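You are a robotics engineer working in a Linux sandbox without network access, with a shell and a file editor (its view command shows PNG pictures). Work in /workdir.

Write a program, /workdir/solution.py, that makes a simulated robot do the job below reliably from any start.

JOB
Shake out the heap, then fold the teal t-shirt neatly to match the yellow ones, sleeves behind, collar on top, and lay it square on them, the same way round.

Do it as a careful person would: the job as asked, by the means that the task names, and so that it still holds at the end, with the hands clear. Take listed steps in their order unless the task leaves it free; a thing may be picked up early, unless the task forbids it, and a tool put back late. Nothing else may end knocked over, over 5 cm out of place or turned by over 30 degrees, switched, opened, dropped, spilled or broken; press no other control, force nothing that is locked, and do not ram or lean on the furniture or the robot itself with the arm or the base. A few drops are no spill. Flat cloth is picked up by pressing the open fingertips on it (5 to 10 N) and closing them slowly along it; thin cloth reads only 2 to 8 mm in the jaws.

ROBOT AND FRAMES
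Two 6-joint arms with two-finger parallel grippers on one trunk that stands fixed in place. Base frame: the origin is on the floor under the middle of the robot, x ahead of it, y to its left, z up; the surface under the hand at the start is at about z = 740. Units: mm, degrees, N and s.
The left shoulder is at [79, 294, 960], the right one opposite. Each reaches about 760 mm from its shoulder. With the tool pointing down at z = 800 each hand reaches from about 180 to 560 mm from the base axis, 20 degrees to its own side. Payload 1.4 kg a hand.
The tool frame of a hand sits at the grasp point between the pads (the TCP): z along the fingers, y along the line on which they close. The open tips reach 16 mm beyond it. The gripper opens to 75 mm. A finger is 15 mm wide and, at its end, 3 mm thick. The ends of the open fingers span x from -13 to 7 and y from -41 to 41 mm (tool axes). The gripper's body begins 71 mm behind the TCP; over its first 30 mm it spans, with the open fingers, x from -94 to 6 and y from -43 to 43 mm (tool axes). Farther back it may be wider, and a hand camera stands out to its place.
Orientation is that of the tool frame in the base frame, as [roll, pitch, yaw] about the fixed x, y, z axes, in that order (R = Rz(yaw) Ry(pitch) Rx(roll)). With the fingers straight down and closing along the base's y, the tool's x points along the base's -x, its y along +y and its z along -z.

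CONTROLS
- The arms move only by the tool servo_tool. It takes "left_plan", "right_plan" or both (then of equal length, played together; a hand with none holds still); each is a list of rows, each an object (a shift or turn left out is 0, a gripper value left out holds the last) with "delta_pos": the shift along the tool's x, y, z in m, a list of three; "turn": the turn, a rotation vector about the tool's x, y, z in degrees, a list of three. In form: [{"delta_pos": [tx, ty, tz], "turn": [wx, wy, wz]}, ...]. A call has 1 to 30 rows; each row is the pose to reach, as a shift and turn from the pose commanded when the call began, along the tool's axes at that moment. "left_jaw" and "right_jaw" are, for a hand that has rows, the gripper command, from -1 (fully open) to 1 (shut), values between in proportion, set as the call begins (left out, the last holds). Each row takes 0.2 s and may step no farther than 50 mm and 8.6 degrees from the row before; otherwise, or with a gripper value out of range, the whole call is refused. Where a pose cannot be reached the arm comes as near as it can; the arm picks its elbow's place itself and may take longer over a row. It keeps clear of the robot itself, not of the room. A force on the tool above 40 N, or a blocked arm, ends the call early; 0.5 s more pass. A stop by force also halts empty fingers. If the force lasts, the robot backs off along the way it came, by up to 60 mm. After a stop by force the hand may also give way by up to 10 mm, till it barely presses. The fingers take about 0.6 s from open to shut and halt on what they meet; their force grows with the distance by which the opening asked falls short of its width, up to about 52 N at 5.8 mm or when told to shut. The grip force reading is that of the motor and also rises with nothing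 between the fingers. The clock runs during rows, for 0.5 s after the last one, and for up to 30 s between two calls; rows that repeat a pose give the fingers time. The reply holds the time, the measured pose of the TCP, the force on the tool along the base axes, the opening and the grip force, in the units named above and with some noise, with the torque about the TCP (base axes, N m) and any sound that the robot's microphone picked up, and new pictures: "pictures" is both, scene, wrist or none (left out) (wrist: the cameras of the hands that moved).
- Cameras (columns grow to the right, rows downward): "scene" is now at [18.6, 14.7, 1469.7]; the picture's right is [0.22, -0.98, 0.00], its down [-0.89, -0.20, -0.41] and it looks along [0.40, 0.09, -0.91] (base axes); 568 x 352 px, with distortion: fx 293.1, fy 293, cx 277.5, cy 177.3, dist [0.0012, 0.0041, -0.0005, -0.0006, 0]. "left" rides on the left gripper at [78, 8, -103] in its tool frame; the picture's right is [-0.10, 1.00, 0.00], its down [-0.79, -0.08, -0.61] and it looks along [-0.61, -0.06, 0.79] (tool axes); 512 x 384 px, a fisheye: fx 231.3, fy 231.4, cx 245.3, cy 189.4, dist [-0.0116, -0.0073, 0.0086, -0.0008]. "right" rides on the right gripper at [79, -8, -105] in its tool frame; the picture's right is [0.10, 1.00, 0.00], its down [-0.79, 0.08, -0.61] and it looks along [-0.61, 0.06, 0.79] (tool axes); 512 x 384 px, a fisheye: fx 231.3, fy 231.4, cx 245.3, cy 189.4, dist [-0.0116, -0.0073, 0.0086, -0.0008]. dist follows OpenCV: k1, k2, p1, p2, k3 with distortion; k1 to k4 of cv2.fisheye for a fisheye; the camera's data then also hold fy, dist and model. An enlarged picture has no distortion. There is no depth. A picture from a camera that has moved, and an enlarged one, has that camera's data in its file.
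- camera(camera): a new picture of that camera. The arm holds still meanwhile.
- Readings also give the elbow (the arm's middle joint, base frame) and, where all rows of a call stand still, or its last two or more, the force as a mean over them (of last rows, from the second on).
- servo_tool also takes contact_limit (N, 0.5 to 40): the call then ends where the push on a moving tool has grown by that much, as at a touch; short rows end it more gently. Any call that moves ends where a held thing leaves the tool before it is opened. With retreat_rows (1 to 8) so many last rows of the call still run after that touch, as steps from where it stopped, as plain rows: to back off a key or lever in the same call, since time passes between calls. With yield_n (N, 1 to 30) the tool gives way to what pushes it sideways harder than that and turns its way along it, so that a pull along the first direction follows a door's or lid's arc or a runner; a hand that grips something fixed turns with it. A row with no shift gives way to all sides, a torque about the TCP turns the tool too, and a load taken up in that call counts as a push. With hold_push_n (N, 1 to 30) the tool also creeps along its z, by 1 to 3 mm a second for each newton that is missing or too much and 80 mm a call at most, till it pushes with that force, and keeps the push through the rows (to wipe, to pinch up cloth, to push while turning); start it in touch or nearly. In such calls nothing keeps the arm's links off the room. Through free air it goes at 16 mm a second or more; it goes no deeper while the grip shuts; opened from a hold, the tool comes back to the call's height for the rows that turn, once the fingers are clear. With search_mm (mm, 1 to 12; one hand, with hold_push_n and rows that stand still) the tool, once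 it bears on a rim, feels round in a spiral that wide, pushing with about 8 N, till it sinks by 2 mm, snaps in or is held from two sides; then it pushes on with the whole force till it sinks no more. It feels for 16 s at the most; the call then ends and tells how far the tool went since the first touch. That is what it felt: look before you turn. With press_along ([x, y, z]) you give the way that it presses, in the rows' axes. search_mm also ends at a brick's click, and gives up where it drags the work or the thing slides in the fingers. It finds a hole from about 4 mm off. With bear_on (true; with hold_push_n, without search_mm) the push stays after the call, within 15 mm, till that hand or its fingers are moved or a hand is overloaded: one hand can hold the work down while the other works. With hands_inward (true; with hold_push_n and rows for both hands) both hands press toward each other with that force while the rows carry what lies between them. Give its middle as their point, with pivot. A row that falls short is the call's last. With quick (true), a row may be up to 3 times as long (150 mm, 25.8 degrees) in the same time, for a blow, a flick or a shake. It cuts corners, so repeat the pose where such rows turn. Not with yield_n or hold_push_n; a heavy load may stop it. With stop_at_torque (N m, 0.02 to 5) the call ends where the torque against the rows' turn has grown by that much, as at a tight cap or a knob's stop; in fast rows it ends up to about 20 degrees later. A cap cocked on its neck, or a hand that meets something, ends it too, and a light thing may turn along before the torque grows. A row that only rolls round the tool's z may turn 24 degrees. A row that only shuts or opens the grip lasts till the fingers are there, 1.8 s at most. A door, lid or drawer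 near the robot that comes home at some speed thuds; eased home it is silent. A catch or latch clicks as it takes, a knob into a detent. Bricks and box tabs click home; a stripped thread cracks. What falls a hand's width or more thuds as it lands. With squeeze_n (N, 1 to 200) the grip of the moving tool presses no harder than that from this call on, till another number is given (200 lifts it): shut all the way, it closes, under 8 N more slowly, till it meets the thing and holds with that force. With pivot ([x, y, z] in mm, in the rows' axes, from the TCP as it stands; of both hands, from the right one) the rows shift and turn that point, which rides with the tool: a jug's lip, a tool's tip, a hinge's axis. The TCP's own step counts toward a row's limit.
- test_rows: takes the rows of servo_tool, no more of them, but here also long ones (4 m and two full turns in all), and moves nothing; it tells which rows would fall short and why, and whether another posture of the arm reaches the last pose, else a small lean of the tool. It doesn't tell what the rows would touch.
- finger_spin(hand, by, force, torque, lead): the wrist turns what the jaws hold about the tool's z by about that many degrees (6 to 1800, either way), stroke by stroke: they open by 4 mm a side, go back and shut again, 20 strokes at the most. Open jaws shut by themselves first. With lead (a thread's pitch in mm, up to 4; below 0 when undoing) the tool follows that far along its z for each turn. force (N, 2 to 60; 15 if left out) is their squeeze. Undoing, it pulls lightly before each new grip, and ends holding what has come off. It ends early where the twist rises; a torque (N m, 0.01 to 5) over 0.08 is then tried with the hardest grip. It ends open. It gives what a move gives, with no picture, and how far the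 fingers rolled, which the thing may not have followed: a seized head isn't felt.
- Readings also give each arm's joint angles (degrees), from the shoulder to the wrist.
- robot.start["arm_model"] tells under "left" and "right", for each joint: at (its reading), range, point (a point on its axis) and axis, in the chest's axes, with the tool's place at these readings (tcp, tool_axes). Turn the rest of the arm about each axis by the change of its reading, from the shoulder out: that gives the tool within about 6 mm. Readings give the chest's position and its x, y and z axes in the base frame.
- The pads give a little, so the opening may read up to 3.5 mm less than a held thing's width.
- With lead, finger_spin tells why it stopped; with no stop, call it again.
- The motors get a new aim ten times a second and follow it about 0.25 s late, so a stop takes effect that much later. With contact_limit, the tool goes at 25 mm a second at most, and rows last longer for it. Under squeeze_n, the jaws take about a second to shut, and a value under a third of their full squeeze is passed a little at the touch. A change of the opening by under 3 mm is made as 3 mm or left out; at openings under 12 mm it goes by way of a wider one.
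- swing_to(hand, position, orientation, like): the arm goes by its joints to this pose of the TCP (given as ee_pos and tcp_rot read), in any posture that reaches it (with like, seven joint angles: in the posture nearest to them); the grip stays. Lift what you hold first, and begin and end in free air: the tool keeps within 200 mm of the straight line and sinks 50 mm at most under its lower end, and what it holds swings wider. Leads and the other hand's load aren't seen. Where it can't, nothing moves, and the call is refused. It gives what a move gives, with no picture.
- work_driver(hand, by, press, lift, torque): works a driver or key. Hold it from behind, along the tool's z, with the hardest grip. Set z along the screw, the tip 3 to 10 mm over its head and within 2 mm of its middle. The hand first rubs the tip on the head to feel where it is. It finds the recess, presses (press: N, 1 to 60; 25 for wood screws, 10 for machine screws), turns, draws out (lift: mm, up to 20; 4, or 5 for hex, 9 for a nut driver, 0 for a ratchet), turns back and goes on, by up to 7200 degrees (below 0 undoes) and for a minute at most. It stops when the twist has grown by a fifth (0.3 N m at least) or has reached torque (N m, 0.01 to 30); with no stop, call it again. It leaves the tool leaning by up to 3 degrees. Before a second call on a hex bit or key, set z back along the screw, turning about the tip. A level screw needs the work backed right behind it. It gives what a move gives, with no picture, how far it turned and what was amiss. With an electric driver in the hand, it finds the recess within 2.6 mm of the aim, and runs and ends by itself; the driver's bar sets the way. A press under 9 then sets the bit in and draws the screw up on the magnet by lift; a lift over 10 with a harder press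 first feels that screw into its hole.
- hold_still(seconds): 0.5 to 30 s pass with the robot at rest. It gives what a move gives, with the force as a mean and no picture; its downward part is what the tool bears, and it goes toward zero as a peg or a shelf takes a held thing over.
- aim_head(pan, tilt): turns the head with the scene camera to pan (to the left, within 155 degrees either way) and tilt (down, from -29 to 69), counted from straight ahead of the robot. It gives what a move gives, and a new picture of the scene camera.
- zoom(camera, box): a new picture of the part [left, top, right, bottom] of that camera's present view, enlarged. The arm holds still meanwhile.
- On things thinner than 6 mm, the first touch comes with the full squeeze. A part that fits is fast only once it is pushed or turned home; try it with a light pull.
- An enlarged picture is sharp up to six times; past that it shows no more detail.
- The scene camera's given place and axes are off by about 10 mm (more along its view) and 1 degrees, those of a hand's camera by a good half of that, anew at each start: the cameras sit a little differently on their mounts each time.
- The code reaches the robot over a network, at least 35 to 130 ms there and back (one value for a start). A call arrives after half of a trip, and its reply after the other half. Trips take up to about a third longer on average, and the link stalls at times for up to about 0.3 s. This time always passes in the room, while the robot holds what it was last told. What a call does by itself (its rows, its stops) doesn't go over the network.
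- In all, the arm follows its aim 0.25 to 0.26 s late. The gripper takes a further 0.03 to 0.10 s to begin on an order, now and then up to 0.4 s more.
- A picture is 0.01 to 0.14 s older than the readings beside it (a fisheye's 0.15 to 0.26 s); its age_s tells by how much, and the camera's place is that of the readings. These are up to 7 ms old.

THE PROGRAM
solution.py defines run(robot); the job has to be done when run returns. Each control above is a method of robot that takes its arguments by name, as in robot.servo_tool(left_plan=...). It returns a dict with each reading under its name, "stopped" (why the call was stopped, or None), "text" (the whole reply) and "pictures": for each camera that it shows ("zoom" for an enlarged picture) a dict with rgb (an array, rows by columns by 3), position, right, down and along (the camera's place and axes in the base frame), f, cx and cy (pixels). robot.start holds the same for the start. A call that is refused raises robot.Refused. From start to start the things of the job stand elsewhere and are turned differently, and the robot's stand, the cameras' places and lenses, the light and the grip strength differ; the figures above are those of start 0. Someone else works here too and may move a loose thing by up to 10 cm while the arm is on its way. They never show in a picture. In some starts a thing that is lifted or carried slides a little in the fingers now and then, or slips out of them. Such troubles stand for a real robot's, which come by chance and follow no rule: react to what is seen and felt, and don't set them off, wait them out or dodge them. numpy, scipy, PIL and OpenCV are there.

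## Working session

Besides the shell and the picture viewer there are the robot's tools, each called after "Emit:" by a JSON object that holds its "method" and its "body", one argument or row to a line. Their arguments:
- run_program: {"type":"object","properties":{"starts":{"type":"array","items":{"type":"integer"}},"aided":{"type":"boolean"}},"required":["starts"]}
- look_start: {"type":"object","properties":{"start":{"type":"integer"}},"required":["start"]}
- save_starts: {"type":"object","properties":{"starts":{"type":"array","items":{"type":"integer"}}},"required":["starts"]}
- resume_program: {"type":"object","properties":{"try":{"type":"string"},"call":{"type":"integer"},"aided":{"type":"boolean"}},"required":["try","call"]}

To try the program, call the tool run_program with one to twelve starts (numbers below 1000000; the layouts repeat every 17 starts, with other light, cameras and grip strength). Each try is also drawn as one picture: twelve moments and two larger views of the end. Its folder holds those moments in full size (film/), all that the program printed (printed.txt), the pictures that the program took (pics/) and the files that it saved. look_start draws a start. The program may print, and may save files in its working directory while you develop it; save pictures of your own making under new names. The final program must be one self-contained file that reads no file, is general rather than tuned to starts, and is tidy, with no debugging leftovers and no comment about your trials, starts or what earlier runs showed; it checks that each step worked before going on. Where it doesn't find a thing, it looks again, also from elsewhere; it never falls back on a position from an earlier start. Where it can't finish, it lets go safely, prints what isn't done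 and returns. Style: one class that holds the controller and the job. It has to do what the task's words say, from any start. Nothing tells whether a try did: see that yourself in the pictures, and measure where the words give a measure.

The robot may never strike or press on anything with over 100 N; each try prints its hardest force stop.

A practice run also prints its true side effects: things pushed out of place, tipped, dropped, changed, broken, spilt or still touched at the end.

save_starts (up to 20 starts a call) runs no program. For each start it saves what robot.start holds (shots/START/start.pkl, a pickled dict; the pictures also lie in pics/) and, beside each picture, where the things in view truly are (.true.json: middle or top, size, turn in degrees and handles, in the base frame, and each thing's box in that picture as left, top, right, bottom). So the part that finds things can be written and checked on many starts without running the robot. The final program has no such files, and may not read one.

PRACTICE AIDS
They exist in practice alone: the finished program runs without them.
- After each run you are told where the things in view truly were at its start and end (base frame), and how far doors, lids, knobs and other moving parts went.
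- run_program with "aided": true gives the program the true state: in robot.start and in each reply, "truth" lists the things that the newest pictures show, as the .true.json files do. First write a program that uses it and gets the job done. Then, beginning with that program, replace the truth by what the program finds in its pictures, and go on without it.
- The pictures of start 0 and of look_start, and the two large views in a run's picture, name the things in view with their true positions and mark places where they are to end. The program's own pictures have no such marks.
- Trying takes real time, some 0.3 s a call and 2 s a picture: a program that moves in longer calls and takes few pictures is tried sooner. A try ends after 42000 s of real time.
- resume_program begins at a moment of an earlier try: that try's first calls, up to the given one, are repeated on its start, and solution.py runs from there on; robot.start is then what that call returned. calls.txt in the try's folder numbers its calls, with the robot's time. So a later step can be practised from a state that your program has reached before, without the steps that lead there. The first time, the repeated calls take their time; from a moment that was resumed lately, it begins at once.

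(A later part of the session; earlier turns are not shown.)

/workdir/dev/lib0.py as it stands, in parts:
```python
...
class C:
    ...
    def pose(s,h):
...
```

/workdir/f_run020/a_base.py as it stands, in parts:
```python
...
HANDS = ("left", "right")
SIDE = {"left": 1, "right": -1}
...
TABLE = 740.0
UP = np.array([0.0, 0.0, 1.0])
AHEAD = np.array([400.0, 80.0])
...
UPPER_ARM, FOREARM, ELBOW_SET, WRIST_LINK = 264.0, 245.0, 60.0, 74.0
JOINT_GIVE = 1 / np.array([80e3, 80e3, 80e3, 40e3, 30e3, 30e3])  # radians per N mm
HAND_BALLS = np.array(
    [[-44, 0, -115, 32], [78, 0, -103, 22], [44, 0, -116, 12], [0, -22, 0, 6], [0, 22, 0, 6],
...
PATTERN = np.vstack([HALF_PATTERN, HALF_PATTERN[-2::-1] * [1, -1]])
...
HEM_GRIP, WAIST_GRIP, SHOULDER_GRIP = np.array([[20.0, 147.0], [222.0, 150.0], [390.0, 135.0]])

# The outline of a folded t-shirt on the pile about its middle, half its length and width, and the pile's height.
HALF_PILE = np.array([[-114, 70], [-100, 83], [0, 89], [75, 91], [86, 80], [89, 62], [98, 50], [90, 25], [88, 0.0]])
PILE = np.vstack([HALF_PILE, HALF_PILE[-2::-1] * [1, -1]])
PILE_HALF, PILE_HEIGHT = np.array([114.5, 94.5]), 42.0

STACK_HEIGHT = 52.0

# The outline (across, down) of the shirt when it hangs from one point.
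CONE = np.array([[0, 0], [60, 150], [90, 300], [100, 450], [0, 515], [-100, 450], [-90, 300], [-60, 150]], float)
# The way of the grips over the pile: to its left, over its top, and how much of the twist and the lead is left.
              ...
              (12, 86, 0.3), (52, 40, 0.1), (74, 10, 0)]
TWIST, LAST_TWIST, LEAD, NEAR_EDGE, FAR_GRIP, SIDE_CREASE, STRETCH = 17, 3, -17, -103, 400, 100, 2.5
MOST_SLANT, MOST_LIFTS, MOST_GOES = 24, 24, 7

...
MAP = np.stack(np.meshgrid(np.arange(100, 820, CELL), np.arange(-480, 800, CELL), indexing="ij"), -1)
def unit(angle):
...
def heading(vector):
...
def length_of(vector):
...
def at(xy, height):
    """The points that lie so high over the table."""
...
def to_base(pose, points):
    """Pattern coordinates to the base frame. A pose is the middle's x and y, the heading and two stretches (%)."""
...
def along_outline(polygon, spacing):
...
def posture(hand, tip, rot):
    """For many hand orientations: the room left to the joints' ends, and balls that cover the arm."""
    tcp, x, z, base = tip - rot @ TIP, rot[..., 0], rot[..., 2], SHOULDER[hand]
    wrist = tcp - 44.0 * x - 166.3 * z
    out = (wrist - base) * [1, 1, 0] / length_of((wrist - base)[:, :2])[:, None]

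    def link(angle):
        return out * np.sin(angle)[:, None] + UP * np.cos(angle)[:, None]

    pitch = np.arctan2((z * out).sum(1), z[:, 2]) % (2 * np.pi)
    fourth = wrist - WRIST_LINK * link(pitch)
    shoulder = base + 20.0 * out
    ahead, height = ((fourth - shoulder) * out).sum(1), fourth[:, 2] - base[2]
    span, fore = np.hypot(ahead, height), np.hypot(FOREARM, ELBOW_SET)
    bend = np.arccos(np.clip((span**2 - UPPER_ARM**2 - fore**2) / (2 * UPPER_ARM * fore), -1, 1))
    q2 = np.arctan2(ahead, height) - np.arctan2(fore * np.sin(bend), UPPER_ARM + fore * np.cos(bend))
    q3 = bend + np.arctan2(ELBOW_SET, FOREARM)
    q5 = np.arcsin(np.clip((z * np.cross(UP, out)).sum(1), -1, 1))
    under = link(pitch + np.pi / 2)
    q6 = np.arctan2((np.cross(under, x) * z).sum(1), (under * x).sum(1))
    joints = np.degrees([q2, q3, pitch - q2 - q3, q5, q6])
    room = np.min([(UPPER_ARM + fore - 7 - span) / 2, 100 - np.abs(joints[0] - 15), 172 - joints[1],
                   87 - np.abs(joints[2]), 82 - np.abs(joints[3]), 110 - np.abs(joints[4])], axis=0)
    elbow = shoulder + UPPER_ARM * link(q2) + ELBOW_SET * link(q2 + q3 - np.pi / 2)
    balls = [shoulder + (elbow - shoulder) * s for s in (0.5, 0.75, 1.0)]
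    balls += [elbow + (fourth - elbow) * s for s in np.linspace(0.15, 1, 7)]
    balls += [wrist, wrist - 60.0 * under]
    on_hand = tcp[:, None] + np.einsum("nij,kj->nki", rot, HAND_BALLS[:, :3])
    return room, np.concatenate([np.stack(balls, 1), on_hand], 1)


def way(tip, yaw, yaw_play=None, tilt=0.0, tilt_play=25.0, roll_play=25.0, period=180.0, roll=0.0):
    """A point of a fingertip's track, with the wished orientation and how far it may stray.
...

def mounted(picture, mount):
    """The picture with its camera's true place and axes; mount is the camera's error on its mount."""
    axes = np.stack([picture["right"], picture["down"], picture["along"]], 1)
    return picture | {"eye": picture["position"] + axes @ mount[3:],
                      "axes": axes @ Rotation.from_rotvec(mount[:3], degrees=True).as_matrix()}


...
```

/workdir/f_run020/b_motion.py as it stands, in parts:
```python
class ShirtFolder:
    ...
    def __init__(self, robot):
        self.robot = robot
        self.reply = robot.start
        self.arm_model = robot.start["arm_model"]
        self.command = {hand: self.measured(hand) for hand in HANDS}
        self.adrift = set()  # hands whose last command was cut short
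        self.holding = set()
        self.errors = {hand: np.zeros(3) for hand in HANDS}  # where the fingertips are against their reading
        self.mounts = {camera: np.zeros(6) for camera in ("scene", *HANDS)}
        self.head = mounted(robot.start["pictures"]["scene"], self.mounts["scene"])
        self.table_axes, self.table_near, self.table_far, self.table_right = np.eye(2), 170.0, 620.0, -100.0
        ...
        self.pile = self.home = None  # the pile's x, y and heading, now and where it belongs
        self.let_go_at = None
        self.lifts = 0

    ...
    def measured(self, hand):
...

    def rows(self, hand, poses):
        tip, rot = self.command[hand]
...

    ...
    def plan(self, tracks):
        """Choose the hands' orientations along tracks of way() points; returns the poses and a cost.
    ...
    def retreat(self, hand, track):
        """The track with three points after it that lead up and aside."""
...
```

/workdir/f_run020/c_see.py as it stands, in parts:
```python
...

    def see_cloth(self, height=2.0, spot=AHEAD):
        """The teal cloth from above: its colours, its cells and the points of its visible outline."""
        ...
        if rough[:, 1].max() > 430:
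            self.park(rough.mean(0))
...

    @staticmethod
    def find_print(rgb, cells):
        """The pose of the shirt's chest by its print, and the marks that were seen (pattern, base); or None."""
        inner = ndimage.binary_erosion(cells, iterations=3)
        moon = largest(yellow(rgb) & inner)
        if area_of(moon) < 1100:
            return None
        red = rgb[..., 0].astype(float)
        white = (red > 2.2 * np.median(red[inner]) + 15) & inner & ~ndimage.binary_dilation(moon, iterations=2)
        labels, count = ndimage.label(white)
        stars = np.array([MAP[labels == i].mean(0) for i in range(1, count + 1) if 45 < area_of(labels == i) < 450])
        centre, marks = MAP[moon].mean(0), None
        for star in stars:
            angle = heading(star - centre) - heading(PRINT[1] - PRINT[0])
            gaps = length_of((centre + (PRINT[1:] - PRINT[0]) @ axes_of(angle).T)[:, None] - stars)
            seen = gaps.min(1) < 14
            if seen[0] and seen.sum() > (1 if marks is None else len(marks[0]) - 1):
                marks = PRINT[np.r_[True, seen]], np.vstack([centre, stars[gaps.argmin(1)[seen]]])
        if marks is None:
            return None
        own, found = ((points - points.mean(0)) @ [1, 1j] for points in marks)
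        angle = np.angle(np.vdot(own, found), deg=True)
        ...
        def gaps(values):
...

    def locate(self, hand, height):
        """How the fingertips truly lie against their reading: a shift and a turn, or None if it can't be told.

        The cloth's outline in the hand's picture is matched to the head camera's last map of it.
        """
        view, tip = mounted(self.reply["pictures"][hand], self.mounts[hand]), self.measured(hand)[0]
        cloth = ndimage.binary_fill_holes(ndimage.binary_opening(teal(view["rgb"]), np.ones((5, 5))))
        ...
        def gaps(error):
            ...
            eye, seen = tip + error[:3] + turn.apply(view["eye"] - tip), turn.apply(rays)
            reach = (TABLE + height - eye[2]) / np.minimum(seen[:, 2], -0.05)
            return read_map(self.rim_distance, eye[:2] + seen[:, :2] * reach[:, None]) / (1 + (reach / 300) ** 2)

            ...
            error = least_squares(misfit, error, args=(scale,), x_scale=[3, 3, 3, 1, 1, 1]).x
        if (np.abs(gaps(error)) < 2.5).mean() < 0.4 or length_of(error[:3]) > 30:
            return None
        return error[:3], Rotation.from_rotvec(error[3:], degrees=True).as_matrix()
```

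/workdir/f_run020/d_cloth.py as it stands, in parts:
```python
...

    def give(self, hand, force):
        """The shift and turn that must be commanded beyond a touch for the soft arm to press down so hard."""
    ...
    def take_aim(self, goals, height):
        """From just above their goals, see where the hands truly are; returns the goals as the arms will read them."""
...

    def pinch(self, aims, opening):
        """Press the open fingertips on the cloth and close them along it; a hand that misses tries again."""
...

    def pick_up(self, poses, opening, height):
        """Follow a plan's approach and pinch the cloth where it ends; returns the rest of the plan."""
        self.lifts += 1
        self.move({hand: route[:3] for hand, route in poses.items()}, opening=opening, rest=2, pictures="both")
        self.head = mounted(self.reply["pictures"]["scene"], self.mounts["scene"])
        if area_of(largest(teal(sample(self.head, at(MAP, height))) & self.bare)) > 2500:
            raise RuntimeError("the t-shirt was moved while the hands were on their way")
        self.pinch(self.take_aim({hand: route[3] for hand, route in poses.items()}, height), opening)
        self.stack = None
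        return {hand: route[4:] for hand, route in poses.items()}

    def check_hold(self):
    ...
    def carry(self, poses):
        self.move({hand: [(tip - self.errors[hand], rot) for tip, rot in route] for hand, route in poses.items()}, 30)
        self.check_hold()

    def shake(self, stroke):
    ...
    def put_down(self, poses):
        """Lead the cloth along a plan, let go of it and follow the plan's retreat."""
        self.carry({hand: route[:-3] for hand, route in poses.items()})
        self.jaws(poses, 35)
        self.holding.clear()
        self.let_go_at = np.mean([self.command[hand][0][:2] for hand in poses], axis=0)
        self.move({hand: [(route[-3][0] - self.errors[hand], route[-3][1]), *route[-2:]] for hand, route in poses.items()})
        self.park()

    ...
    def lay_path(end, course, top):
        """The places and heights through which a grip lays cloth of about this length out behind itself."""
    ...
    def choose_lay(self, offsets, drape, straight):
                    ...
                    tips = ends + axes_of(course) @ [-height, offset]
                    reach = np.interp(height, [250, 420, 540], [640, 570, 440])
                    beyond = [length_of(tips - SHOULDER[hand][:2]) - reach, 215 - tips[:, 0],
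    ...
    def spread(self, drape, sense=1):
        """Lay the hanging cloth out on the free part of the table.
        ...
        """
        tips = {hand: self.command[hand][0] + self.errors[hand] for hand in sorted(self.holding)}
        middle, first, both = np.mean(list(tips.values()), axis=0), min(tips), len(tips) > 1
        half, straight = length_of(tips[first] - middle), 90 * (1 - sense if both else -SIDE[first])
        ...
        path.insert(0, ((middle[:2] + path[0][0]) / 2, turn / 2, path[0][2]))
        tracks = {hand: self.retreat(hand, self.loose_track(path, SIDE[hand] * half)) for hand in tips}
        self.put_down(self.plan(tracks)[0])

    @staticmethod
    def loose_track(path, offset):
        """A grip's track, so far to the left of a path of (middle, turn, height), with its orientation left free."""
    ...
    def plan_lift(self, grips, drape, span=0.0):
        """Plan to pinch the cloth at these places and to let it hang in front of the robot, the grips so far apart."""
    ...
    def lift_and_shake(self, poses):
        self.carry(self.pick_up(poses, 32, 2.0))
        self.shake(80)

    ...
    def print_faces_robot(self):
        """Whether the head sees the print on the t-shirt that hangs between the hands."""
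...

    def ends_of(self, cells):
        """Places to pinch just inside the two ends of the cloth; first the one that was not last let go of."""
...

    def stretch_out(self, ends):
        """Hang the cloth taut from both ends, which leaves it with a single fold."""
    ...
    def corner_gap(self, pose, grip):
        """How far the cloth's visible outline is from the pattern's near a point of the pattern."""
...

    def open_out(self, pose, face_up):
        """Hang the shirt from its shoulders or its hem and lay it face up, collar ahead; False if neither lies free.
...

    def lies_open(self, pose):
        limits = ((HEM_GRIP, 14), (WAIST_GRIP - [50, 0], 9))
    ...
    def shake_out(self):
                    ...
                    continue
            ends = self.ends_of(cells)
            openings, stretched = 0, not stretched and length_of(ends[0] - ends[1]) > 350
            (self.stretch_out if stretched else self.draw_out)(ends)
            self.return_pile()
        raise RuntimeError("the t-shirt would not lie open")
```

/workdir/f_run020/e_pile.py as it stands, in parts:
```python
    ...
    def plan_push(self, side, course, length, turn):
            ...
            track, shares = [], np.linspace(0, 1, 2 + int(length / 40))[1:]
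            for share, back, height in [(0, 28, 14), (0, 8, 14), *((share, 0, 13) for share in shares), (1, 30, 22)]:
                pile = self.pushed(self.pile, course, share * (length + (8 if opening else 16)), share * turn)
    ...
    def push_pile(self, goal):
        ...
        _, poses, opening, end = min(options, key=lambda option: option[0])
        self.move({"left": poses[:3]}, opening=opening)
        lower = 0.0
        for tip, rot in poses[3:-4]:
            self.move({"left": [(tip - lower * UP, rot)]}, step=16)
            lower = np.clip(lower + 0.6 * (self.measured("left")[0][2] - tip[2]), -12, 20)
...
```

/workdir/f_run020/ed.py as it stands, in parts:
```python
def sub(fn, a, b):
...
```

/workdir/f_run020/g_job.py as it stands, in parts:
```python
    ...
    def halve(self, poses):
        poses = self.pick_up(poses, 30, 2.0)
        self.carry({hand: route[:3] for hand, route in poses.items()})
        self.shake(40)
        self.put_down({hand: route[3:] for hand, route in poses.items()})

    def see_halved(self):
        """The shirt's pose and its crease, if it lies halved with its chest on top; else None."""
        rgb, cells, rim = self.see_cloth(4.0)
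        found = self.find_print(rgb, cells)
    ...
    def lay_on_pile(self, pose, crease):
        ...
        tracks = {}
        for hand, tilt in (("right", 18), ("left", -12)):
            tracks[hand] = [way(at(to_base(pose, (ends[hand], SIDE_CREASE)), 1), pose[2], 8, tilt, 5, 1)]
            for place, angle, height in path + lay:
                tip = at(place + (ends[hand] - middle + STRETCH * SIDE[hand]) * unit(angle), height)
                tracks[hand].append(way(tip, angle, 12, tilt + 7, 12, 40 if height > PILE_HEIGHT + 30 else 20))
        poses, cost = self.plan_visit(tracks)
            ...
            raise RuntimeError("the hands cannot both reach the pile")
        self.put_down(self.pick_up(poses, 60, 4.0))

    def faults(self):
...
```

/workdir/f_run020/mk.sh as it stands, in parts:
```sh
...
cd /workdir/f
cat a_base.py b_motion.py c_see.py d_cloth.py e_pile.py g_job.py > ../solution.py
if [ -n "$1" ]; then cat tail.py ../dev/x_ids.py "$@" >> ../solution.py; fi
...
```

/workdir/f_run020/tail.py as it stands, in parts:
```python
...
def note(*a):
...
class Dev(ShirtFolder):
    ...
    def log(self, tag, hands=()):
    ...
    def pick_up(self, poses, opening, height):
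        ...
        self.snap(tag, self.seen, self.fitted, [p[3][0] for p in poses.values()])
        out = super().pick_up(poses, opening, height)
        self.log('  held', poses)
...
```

View /workdir/m1.png

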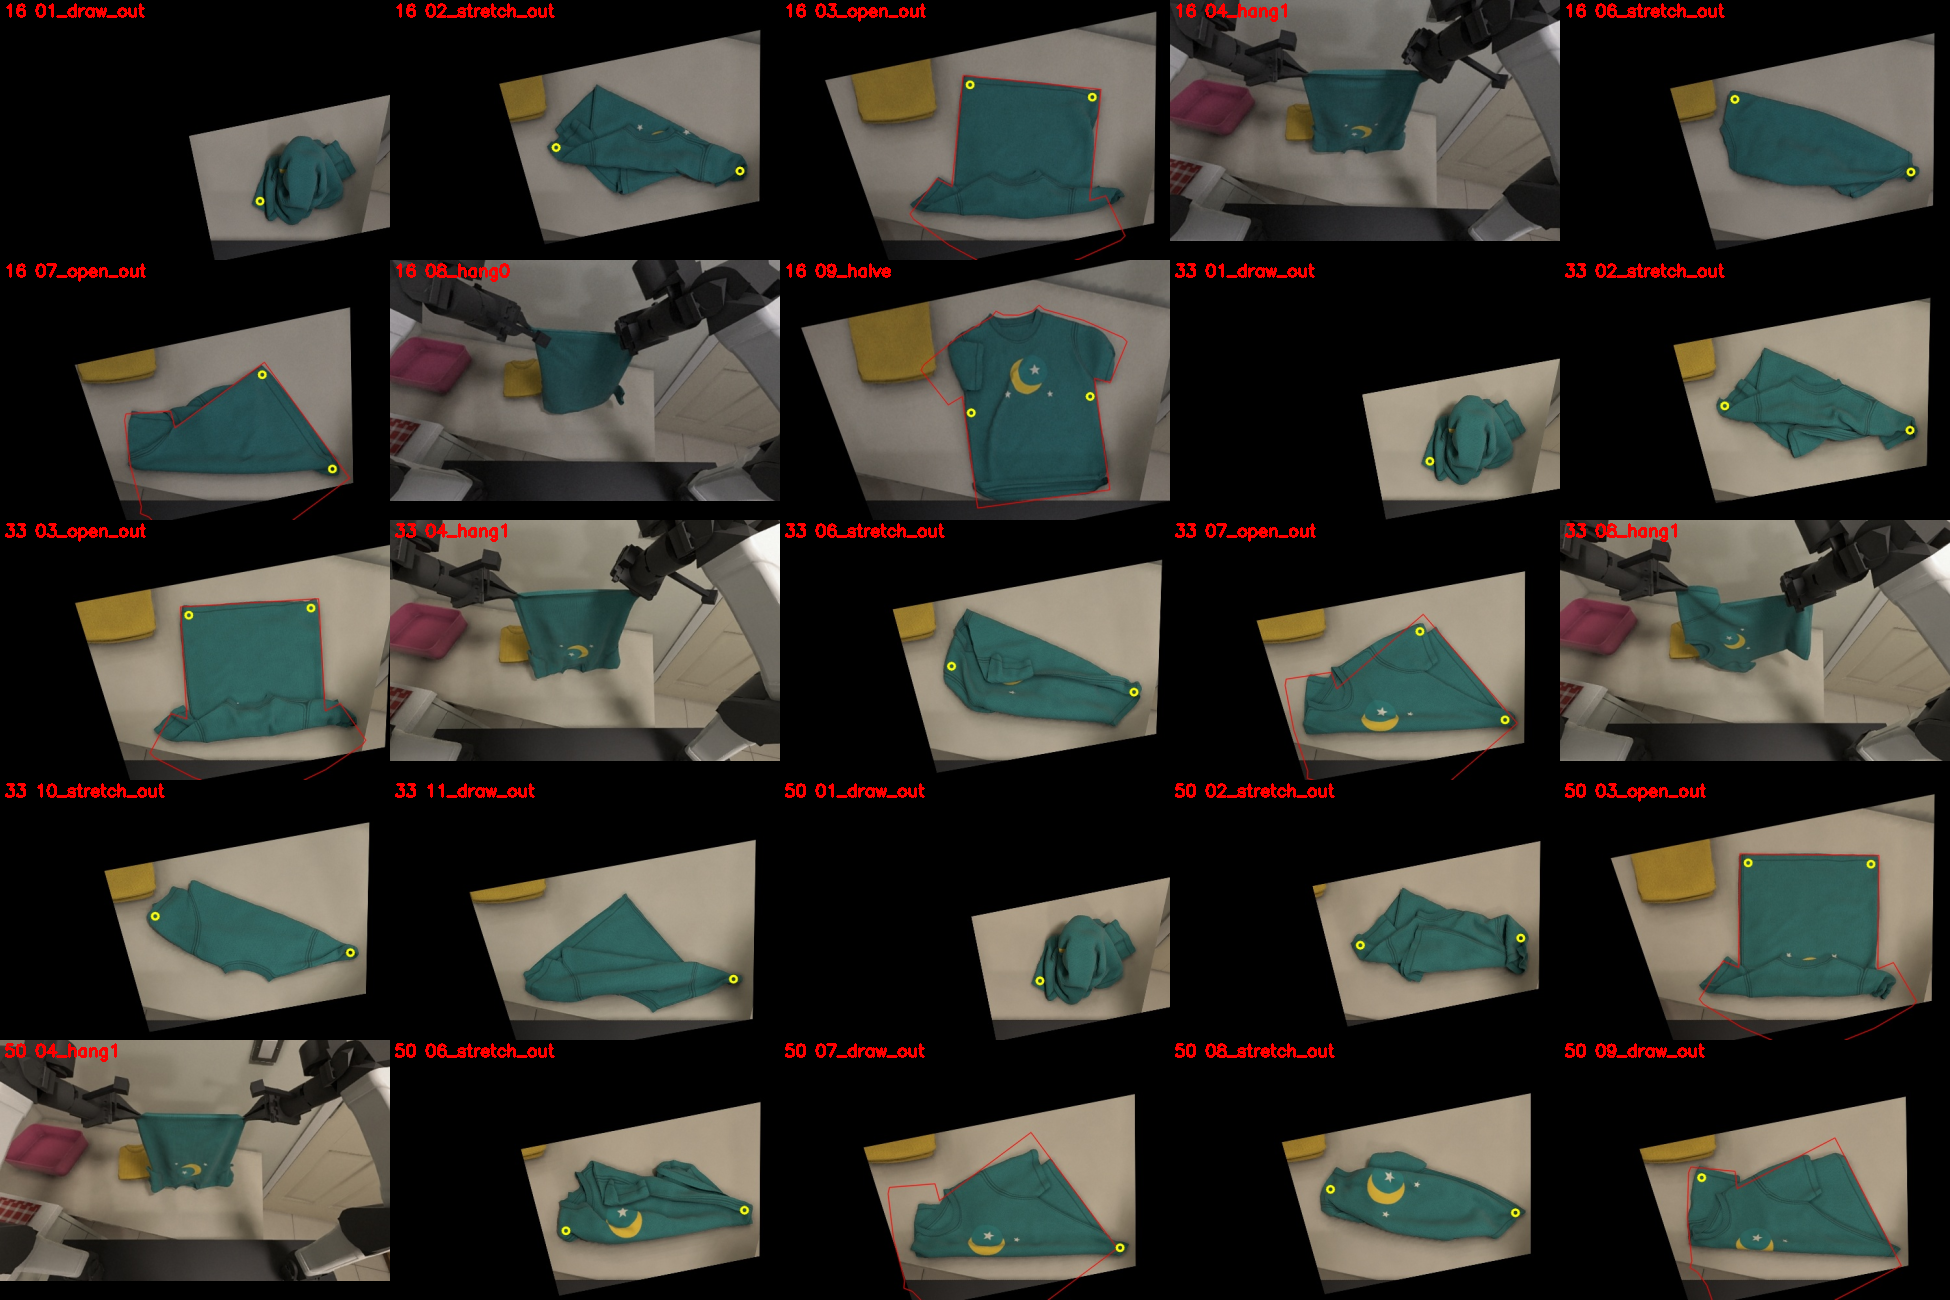

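```bash
cd /workdir/f; cat > p1.py <<'EOF'
from ed import sub
A,B,C,D,E,G='a_base.py','b_motion.py','c_see.py','d_cloth.py','e_pile.py','g_job.py'
# ---- kinematics shared by the planner, the arm's give and the joint offsets
sub(A,'JOINT_GIVE = 1 / np.array([80e3, 80e3, 80e3, 40e3, 30e3, 30e3])  # radians per N mm\n',
 'JOINT_GIVE = np.degrees(1 / np.array([80e3, 80e3, 80e3, 40e3, 30e3, 30e3]))  # per N mm\n'
 'JOINT_PLAY = np.array([0.7, 0.7, 0.7, 2.0, 2.0, 2.0])  # how far the joints may lie from their readings\n')
sub(A,'''    """For many hand orientations: the room left to the joints' ends, and balls that cover the arm."""''',
 '''    """For many hand orientations: the room left to the joints' ends, balls that cover the arm, the joints' axes."""''')
sub(A,'''    q5 = np.arcsin(np.clip((z * np.cross(UP, out)).sum(1), -1, 1))
    under = link(pitch + np.pi / 2)
''','''    level, under = np.cross(UP, out), link(pitch + np.pi / 2)
    q5 = np.arcsin(np.clip((z * level).sum(1), -1, 1))
''')
sub(A,'''    elbow = shoulder + UPPER_ARM * link(q2) + ELBOW_SET * link(q2 + q3 - np.pi / 2)
''','''    third = shoulder + UPPER_ARM * link(q2)
    elbow = third + ELBOW_SET * link(q2 + q3 - np.pi / 2)
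''')
sub(A,'''    return room, np.concatenate([np.stack(balls, 1), on_hand], 1)
''','''    axes = [(base, UP), (shoulder, level), (third, level), (fourth, level), (wrist, under), (wrist, z)]
    return room, np.concatenate([np.stack(balls, 1), on_hand], 1), axes


def jacobian(hand, tip, rot):
    """How the fingertips shift and turn for one degree of each joint."""
    axes = posture(hand, tip, rot[None])[2]
    return np.stack([np.append(np.radians(np.cross(axis, tip - point)), axis) for point, axis in axes], 1)
''')
sub(A,'''        self.arm_model = robot.start["arm_model"]
''','') if 'arm_model' in open(A).read() else sub(B,'''        self.arm_model = robot.start["arm_model"]
''','')
F=A if 'self.errors = ' in open(A).read() else B
sub(F,'''        self.errors = {hand: np.zeros(3) for hand in HANDS}  # where the fingertips are against their reading
''','''        self.offsets = {hand: np.zeros(6) for hand in HANDS}  # where the joints are against their readings
''')
sub(B,'''    def rows(self, hand, poses):''','''    def error(self, hand, tip, rot):
        """How far the fingertips truly lie from where the arm reads them in this pose."""
        return jacobian(hand, tip, rot)[:3] @ self.offsets[hand]

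    def as_read(self, hand, poses):
        return [(tip - self.error(hand, tip, rot), rot) for tip, rot in poses]

    def give(self, hand, force):
        """The shift and turn that must be commanded beyond a touch for the soft arm to press down so hard."""
        model = jacobian(hand, *self.measured(hand))
        motion = model @ (JOINT_GIVE * np.degrees(model[2]) * -force)
        return motion[:3], Rotation.from_rotvec(motion[3:], degrees=True).as_matrix()

    def rows(self, hand, poses):''')
sub(C,'def locate(self, hand, height):','def locate(self, hand):')
sub(C,'reach = (TABLE + height - eye[2])','reach = (TABLE + CLOTH - eye[2])')
sub(C,'''        if (np.abs(gaps(error)) < 2.5).mean() < 0.4 or length_of(error[:3]) > 30:
            return None
        return error[:3], Rotation.from_rotvec(error[3:], degrees=True).as_matrix()
''','''        return error if (np.abs(gaps(error)) < 2.5).mean() > 0.4 and length_of(error[:3]) < 30 else None
''')
sub(C,'def see_cloth(self, height=2.0, spot=AHEAD):','def see_cloth(self, height=CLOTH, spot=AHEAD):')
sub(A,'''PILE_HALF, PILE_HEIGHT = np.array([114.5, 94.5]), 42.0

STACK_HEIGHT = 52.0
''','''PILE_HALF = np.array([114.5, 94.5])
CLOTH, PILE_HEIGHT, STACK_HEIGHT = 2.0, 42.0, 52.0  # heights of the open shirt, the pile, and the shirt's rim on it
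''')
sub(A,"on the pile about its middle, half its length and width, and the pile's height.","on the pile about its middle, and half its length and width.")
s=open(D).read()
a=s.index('    def give(self'); b=s.index('    def pinch(self')
s=s[:a]+'''    def take_aim(self, hand, goal, seen):
        """From just above a goal: that goal as the arm will read it, with the fingertips level.

        seen is the hand's error as its camera shows it, or None; the joints' offsets are learnt from it.
        """
        (tip, rot), model = goal, jacobian(hand, *self.measured(hand))
        if seen is None:
            seen = model @ self.offsets[hand]
        else:
            trust = 1 / np.array([3, 3, 3, 0.7, 0.7, 0.7])
            rows = np.vstack([model * trust[:, None], np.diag(1 / JOINT_PLAY)])
            self.offsets[hand] = np.linalg.lstsq(rows, np.r_[seen * trust, np.zeros(6)], rcond=None)[0]
        slope = Rotation.from_rotvec(seen[3:], degrees=True).apply(self.measured(hand)[1][:, 1])[2]
        turn = np.cross(rot[:, 1], UP) * np.clip(rot[2, 1] - slope, -0.07, 0.07)
        level = Rotation.from_rotvec(turn).as_matrix() @ rot
        return tip - seen[:3], level if posture(hand, tip, level[None])[0][0] > 1 else rot

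'''+s[b:]
open(D,'w').write(s)
sub(D,'''    def pick_up(self, poses, opening, height):
        """Follow a plan's approach and pinch the cloth where it ends; returns the rest of the plan."""
''','''    def pick_up(self, poses, opening, folded=False):
        """Follow a plan's approach and pinch the cloth where it ends; returns the rest of the plan.

        The rounded rim of folded cloth doesn't tell where the hands are.
        """
''')
sub(D,'at(MAP, height))) & self.bare','at(MAP, CLOTH))) & self.bare')
sub(D,'''        self.pinch(self.take_aim({hand: route[3] for hand, route in poses.items()}, height), opening)
''','''        self.pinch({hand: self.take_aim(hand, route[3], None if folded else self.locate(hand))
                    for hand, route in poses.items()}, opening)
''')
sub(D,'''        return {hand: route[4:] for hand, route in poses.items()}
''','''        return part(poses, 4, None)
''')
sub(A,'''def mounted(picture, mount):''','''def part(poses, start, stop):
    return {hand: route[start:stop] for hand, route in poses.items()}


def mounted(picture, mount):''')
sub(D,'''        self.move({hand: [(tip - self.errors[hand], rot) for tip, rot in route] for hand, route in poses.items()}, 30)
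''','''        self.move({hand: self.as_read(hand, route) for hand, route in poses.items()}, step=30)
''')
sub(D,'''        self.carry({hand: route[:-3] for hand, route in poses.items()})
''','''        self.carry(part(poses, 0, -3))
''')
sub(D,'''        self.move({hand: [(route[-3][0] - self.errors[hand], route[-3][1]), *route[-2:]] for hand, route in poses.items()})
''','''        self.move({hand: self.as_read(hand, route[-3:-2]) + route[-2:] for hand, route in poses.items()})
''')
sub(D,'''        tips = {hand: self.command[hand][0] + self.errors[hand] for hand in sorted(self.holding)}
''','''        tips = {hand: self.command[hand][0] + self.error(hand, *self.command[hand]) for hand in sorted(self.holding)}
''')
sub(D,'self.pick_up(poses, 32, 2.0)','self.pick_up(poses, 32)')
sub(D,'''        tracks = {hand: self.retreat(hand, self.loose_track(path, SIDE[hand] * half)) for hand in tips}
        self.put_down(self.plan(tracks)[0])
''','''        self.lay_loosely(path, half)

    def lay_loosely(self, path, half_span):
        tracks = {hand: self.loose_track(path, SIDE[hand] * half_span) for hand in sorted(self.holding)}
        self.put_down(self.plan({hand: self.retreat(hand, track) for hand, track in tracks.items()})[0])
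''')
s=open(D).read()
a=s.index('    def ends_of(self'); b=s.index('    def stretch_out(self')
s=s[:a]+'''    @staticmethod
    def corners_of(cells):
        """Places to pinch just inside the cloth's two ends, and at its corner that lies farthest from their line."""
        points = MAP[cells & (MAP[..., 0] > 195)]
        hull = cv2.convexHull(points.astype(np.float32))[:, 0]
        spans = length_of(hull[:, None] - hull)
        first, second = hull[list(np.unravel_index(spans.argmax(), spans.shape))]
        third = hull[np.abs((hull - first) @ unit(heading(second - first) + 90)).argmax()]
        return [points[length_of(points - tip) < 36].mean(0) for tip in (first, second, third)]

    def draw_out(self, corners):
        """Hang the cloth from a corner other than the last, and lay it out at length; a sleeve or the hem trails."""
        options = []
        for corner in corners:
            for hand in HANDS:
                poses, cost = self.plan_lift({hand: corner}, CONE)
                options.append((cost + 60 * (length_of(corner - self.let_go_at) < 90) + 40 * (hand == "right"), poses))
        self.lift_and_shake(min(options, key=lambda option: option[0])[1])
        self.spread(CONE)

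'''+s[b:]
a=s.index('    def open_out(self'); b=s.index('    def lies_open(self')
s=s[:a]+'''    def on_cloth(self, places):
        """The nearest places at which both fingertips come down on the cloth."""
        inner = MAP[(self.rim_distance < -16) & (MAP[..., 0] > 205)]
        return np.array([inner[length_of(inner - place).argmin()] for place in places])

    def change_hands(self, drape, span):
        """Turn the hanging shirt about: lay its held edge down end on, and take each corner with the other hand."""
        top, end = drape[:, 1].max() + 12, np.array([400.0, -20.0])
        path = [(end + [0, 80], -45, top), (end + [0, 190], -90, 0.9 * top)]
        self.lay_loosely(path + [(place, -90, height) for place, height in self.lay_path(end, -90, 190)], span / 2)
        self.see_cloth()
        grips = self.on_cloth(end + np.outer([-span / 2, span / 2], unit(0)))
        self.lift_and_shake(self.plan_lift(dict(zip(HANDS, grips)), drape, span)[0])

    def open_out(self, pose, face_up):
        """Hang the shirt from its shoulders or its hem and lay it face up, collar ahead; False if neither lies free."""
        options = []
        for corner, sense in ((SHOULDER_GRIP, 1), (HEM_GRIP, -1)):
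            pair = corner * [[1, 1], [1, -1]]
            places = self.on_cloth(to_base(pose, pair))
            gap = max(*(self.corner_gap(pose, point) for point in pair), *length_of(places - to_base(pose, pair)) / 1.5)
            drape = (along_outline(PATTERN, 60) - corner * [1, 0])[:, ::-1] * [1, -sense]
            span = length_of(places[0] - places[1]) + 10
            for swapped, (left, right) in enumerate((places, places[::-1])):
                if gap < (22 if face_up else 16) and left[1] > right[1] - 60:
                    poses, cost = self.plan_lift({"left": left, "right": right}, drape, span)
                    if cost < 200:
                        options.append((cost + 8 * gap + 200 * swapped * face_up, poses, drape, span, sense))
        if options:
            _, poses, drape, span, sense = min(options, key=lambda option: option[0])
            self.lift_and_shake(poses)
            if self.print_faces_robot() != (sense == 1):
                self.change_hands(drape, span)
            self.spread(drape, sense)
        return bool(options)

'''+s[b:]
open(D,'w').write(s)
sub(D,'''            ends = self.ends_of(cells)
            openings, stretched = 0, not stretched and length_of(ends[0] - ends[1]) > 350
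            (self.stretch_out if stretched else self.draw_out)(ends)
''','''            *ends, side_corner = self.corners_of(cells)
            corners = [side_corner] if stretched else ends
            openings, stretched = 0, not stretched and length_of(ends[0] - ends[1]) > 350
            (self.stretch_out if stretched else self.draw_out)(corners)
''')
sub(B,'self.let_go_at = None','self.let_go_at = np.zeros(2)') if 'self.let_go_at = None' in open(B).read() else sub(A,'self.let_go_at = None','self.let_go_at = np.zeros(2)')
sub(A,'[100, 450], [0, 515], [-100, 450]','[100, 450], [0, 555], [-100, 450]')
sub(D,'np.interp(height, [250, 420, 540], [640, 570, 440])','np.interp(height, [250, 420, 540, 570], [640, 570, 440, 380])')
# ---- folding
sub(G,'''        poses = self.pick_up(poses, 30, 2.0)
        self.carry({hand: route[:3] for hand, route in poses.items()})
        self.shake(40)
        self.put_down({hand: route[3:] for hand, route in poses.items()})
''','''        poses = self.pick_up(poses, 30)
        self.carry(part(poses, 0, 3))
        self.shake(40)
        self.put_down(part(poses, 3, None))
''')
sub(G,'self.see_cloth(4.0)','self.see_cloth(2 * CLOTH)')
sub(G,'''        for hand, tilt in (("right", 18), ("left", -12)):
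            tracks[hand] = [way(at(to_base(pose, (ends[hand], SIDE_CREASE)), 1), pose[2], 8, tilt, 5, 1)]
''','''        for hand, first_tilt, tilt, play in (("right", 35, 28, 8), ("left", -12, -5, 12)):
            tracks[hand] = [way(at(to_base(pose, (ends[hand], SIDE_CREASE)), 1), pose[2], 8, first_tilt, 3, 1)]
''')
sub(G,'way(tip, angle, 12, tilt + 7, 12, 40','way(tip, angle, 12, tilt, play, 40')
sub(G,'''        self.put_down(self.pick_up(poses, 60, 4.0))
''','''        poses = self.pick_up(poses, 60, folded=True)
        for start, stop in ((0, 6), (6, 9)):
            self.carry(part(poses, start, stop))
            self.reply = self.robot.hold_still(seconds=PAUSE)  # the cloth comes to rest before each stroke
        self.put_down(part(poses, 9, None))
''')
sub(A,'= 17, 3, -17, -103, 400, 100, 2.5\n','= 17, 3, -17, -106, 400, 100, 2.5\nPAUSE = 2.0\n')
sub(E,'''        self.move({"left": poses[:3]}, opening=opening)
        lower = 0.0
        for tip, rot in poses[3:-4]:
''','''        poses, lower = self.as_read("left", poses), 0.0
        self.move({"left": poses[:3]}, opening=opening)
        self.move({"left": poses[3:4]}, step=16)
        for tip, rot in poses[4:-4]:
''')
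sub(E,'[(0, 28, 14), (0, 8, 14), *((share, 0, 13) for share in shares), (1, 30, 22)]','[(0, 32, 13), (0, 6, 13), *((share, 0, 13) for share in shares), (1, 30, 22)]')
T='tail.py'
sub(T,'''    def locate(self, hand, height):
        seen = super().locate(hand, height)
        note('  aim', hand[0], None if seen is None else seen[0])
        return seen

    def pick_up(self, poses, opening, height):''','''    def take_aim(self, hand, goal, seen):
        out = super().take_aim(hand, goal, seen)
        note('  aim', hand[0], seen, 'q', self.offsets[hand], 'shift', goal[0] - out[0])
        return out

    def move(self, routes, *a, **k):
        super().move(routes, *a, **k)
        if traceback.extract_stack()[-2].name == 'push_pile':
            self.log('  pushing err %s' % self.error('left', *self.measured('left')), routes)

    def pick_up(self, poses, opening, folded=False):''')
sub(T,'super().pick_up(poses, opening, height)','super().pick_up(poses, opening, folded)')
sub(T,'32, 2.0))\n        self.let_go_at = None','32))\n        self.let_go_at = np.zeros(2)')
EOF
python3 p1.py; cat none.py; ./mk.sh none.py; grep -n "errors\|arm_model" ../solution.py; grep -A14 "CYCLE 0" ../runs/020_start13/log.txt | cut -c1-170; sed -n 40,60p ../runs/020_start13/calls.txt | tr '\n' ';'
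```

```text
1495 ../solution.py
CYCLE 0 {'pinch': (35, -12), 'carry': (28, -5), 'play': (8, 12)}
  carried t=108.1 real=1639 | r p=[ 285  286 1111] d=[ 8 -6 -5] F=[-4 -9 -4] w=4.4 | l p=[ 409  378 1113] d=[-5  3 -3] F=[-5 -5 -7] w=5.2
SHOT c0hang r [-153   82  331] l [ -7 130 331] centre [-55 108 224] neck [ 36 157 282] corners [ 12 159 279] [ 42 169 113] [ 11 130  20] [-53 141 204] w 4.4 5.2 real 1668
  carried t=112.2 real=1771 | r p=[426  83 956] d=[  1   4 -10] F=[11  7  2] w=4.4 | l p=[555 161 968] d=[-8 -2  2] F=[-13  -1  -4] w=5.2
SHOT c0zig r [ -81 -156  173] l [  66 -122  187] centre [   7 -111   90] neck [ 120 -115  135] corners [ 85 -96 131] [ 94 -27   6] [45 42  1] [ 21 -97  59] w 4.4 5.2 real
  carried t=116.7 real=1979 | r p=[351 307 814] d=[ 3 -2 18] F=[ -6 -13   4] w=4.2 | l p=[503 349 807] d=[-2 -5 11] F=[ 0 -2  3] w=5.2
SHOT c0end r [-82  81  31] l [76 74 25] centre [ 6 -1 12] neck [122  14   9] corners [92 30  1] [ 94 -31   1] [49 37  0] [ 20 -30   5] w 4.2 5.2 real 2051
CYCLE 1 {'pinch': (35, -12), 'carry': (28, -5), 'play': (8, 12), 'lead': -4}
  carried t=120.3 real=2188 | r p=[ 380  185 1004] d=[11  4 -3] F=[-3 -1 -2] w=4.4 | l p=[506 270 991] d=[  0   5 -16] F=[-1  0 -3] w=5.2
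  carried t=122.4 real=2267 | r p=[ 291  292 1124] d=[ 2 -4  8] F=[ -6 -10  -5] w=4.2 | l p=[ 423  381 1104] d=[ -3   2 -12] F=[ 0 -1 -4] w=5.2
SHOT c1hang r [-144   86  341] l [  8 129 322] centre [-53 106 223] neck [ 46 152 270] corners [ 25 149 265] [ 34 162 101] [ -7 124  11] [-50 134 198] w 4.2 5.2 real 2308
  carried t=126.5 real=2440 | r p=[437  87 954] d=[ -1   4 -12] F=[10  7  2] w=4.2 | l p=[564 163 968] d=[-10  -3   2] F=[-14   1  -6] w=5.2
SHOT c1zig r [ -69 -156  172] l [  77 -123  188] centre [  17 -110   90] neck [ 129 -105  140] corners [  98 -101  131] [102 -19   5] [42 48  2] [  42 -105   55] w 4.2 5.
  carried t=130.9 real=2704 | r p=[350 308 813] d=[ 2  0 17] F=[ -6 -14   3] w=4.2 | l p=[504 350 808] d=[ 0 -5 12] F=[-1 -1  2] w=5.2
SHOT c1end r [-85  80  31] l [74 75 26] centre [ 9 -2 12] neck [124  16  11] corners [93 30  1] [100 -29   2] [45 43  1] [ 23 -33   7] w 4.2 5.2 real 2779
40 77.5 s aim_head;41 78.7 s aim_head;42 78.8 s zoom;43 80.9 s aim_head;44 81.0 s zoom;45 82.8 s aim_head;46 91.2 s servo_tool;47 92.4 s servo_tool;48 93.3 s servo_tool;49 94.9 s servo_tool;50 100.6 s servo_tool;51 101.7 s servo_tool;52 106.6 s servo_tool;53 108.1 s servo_tool;54 109.0 s servo_tool;55 109.1 s zoom;56 112.2 s servo_tool;57 113.0 s servo_tool;58 113.4 s zoom;59 116.7 s servo_tool;60 117.5 s servo_tool;
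```

```bash
cd /workdir/f; sed -i 's/^PAUSE = 2.0/PAUSE = 1.5/' a_base.py; grep -H "JUDGE\|^LAID" ../runs/020_start*/log.txt ../runs/019_start*/log.txt | sed 's/..\/runs\///; s/\/log.txt//' | cut -c1-150; cd ..; python3 dev/show.py 20 0,8,13,4,10,3,6,9,14,16 '*laid*' 5 375
```

```text
020_start0:JUDGE [] edges [[-104.0, 108.0], [-103.0, 96.0]] extremes [[-105.0, 116.0], [-106.0, 97.0]] pile [464.6 263.1  17.3]
020_start0:LAID centre [-12 -16  11] top 38.0 neck [95 12  5] corners [94 42] [ 78 -39] [16 13] [ -2 -52] open 0.28
020_start10:JUDGE [] edges [[-109.0, 109.0], [-105.0, 99.0]] extremes [[-115.0, 118.0], [-106.0, 101.0]] pile [453.3 266.    5.5]
020_start10:LAID centre [-8 -3 10] top 43.0 neck [113  -3   1] corners [86 31] [ 65 -41] [31 25] [  4 -29] open 0.31
020_start13:JUDGE [] edges [[-93.0, 113.0], [-100.0, 98.0]] extremes [[-104.0, 124.0], [-104.0, 104.0]] pile [451.5 255.3  18. ]
020_start13:LAID centre [ 5 -1 10] top 34.0 neck [119  15  -2] corners [93 33] [ 89 -22] [32 44] [ 24 -34] open 0.3
020_start14:JUDGE [] edges [[-112.0, 100.0], [-106.0, 96.0]] extremes [[-117.0, 113.0], [-114.0, 98.0]] pile [439.4 267.3  23.4]
020_start14:LAID centre [-16  16  10] top 35.0 neck [102  21   1] corners [82 42] [ 43 -16] [ 1 42] [ -5 -11] open 0.31
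020_start16:JUDGE [] edges [[-105.0, 106.0], [-103.0, 100.0]] extremes [[-108.0, 120.0], [-105.0, 104.0]] pile [453.5 248.6  13.6]
020_start16:LAID centre [-6 -2 12] top 43.0 neck [103   4   4] corners [97 49] [ 81 -28] [-3 21] [18 -9] open 0.29
020_start3:JUDGE [] edges [[-109.0, 103.0], [-101.0, 94.0]] extremes [[-116.0, 114.0], [-102.0, 97.0]] pile [461.4 263.4   7.5]
020_start3:LAID centre [-11 -12  10] top 37.0 neck [99  0 10] corners [90 21] [ 81 -27] [15 28] [-12 -39] open 0.29
020_start4:JUDGE [] edges [[-97.0, 115.0], [-102.0, 94.0]] extremes [[-108.0, 124.0], [-108.0, 97.0]] pile [441.3 254.2  19.1]
020_start4:LAID centre [ 2 -2 11] top 34.0 neck [119   7  -4] corners [89 25] [ 93 -33] [32 42] [ 10 -34] open 0.3
020_start6:JUDGE [] edges [[-98.0, 113.0], [-96.0, 97.0]] extremes [[-103.0, 118.0], [-100.0, 101.0]] pile [428.9 261.9   5. ]
020_start6:LAID centre [-4  7 11] top 39.0 neck [110   5   1] corners [91 31] [ 76 -26] [36 48] [  1 -25] open 0.29
020_start8:JUDGE [] edges [[-98.0, 117.0], [-96.0, 102.0]] extremes [[-103.0, 125.0], [-98.0, 107.0]] pile [438.  254.6  10.7]
020_start8:LAID centre [  0 -10  12] top 41.0 neck [117  -2  -1] corners [96 72] [ 60 -16] [19 44] [ 48 -22] open 0.29
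020_start9:JUDGE [] edges [[-106.0, 116.0], [-96.0, 91.0]] extremes [[-111.0, 122.0], [-97.0, 96.0]] pile [454.5 278.4   0.6]
020_start9:LAID centre [  2 -10  11] top 38.0 neck [122 -10  -8] corners [73 10] [ 74 -17] [18 43] [ 14 -36] open 0.28
019_start0:JUDGE [] edges [[-95.0, 105.0], [-92.0, 99.0]] extremes [[-108.0, 114.0], [-95.0, 100.0]] pile [464.9 268.9  17.3]
019_start0:LAID centre [-13   1  14] top 51.0 neck [103 -12   1] corners [98 57] [ 53 -13] [-7 52] [ 10 -12] open 0.27
019_start1:JUDGE [] edges [[-104.0, 114.0], [-93.0, 105.0]] extremes [[-106.0, 121.0], [-94.0, 108.0]] pile [445.7 259.5  12.1]
019_start1:LAID centre [-4  5 13] top 41.0 neck [111   0   0] corners [79 40] [ 79 -17] [27 49] [ 0 -9] open 0.29
019_start10:JUDGE [] edges [[-100.0, 111.0], [-93.0, 105.0]] extremes [[-108.0, 130.0], [-96.0, 108.0]] pile [452.  256.2   6.1]
019_start10:LAID centre [-4  5 11] top 44.0 neck [110  -4   2] corners [104  57] [ 79 -12] [30 50] [ -5 -14] open 0.29
019_start13:JUDGE [] edges [[-101.0, 109.0], [-97.0, 96.0]] extremes [[-112.0, 122.0], [-99.0, 101.0]] pile [450.  257.2  17. ]
019_start13:LAID centre [-10   2  12] top 42.0 neck [103  16   7] corners [86 31] [ 87 -37] [ 2 35] [  4 -30] open 0.28
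019_start15:JUDGE [] edges [[-111.0, 98.0], [-96.0, 96.0]] extremes [[-115.0, 104.0], [-98.0, 98.0]] pile [461.  269.4   7.6]
019_start15:LAID centre [-14   0  13] top 43.0 neck [100 -10   1] corners [76 12] [ 74 -32] [-4 47] [ -2 -19] open 0.28
019_start4:JUDGE [] edges [[-113.0, 102.0], [-100.0, 104.0]] extremes [[-130.0, 111.0], [-103.0, 107.0]] pile [441.  255.8  18.5]
019_start4:LAID centre [-18   5  11] top 45.0 neck [100   1   1] corners [85 43] [ 51 -10] [-25  40] [ -4 -17] open 0.3
019_start8:JUDGE ["its edges do not meet the pile's"] edges [[-80.0, 114.0], [-91.0, 100.0]] extremes [[-86.0, 125.0], [-97.0, 103.0]] pile [440.5 254
019_start8:LAID centre [ 0  2 15] top 53.0 neck [113   7   0] corners [107  51] [ 68 -13] [ 9 46] [ 23 -20] open 0.26
```

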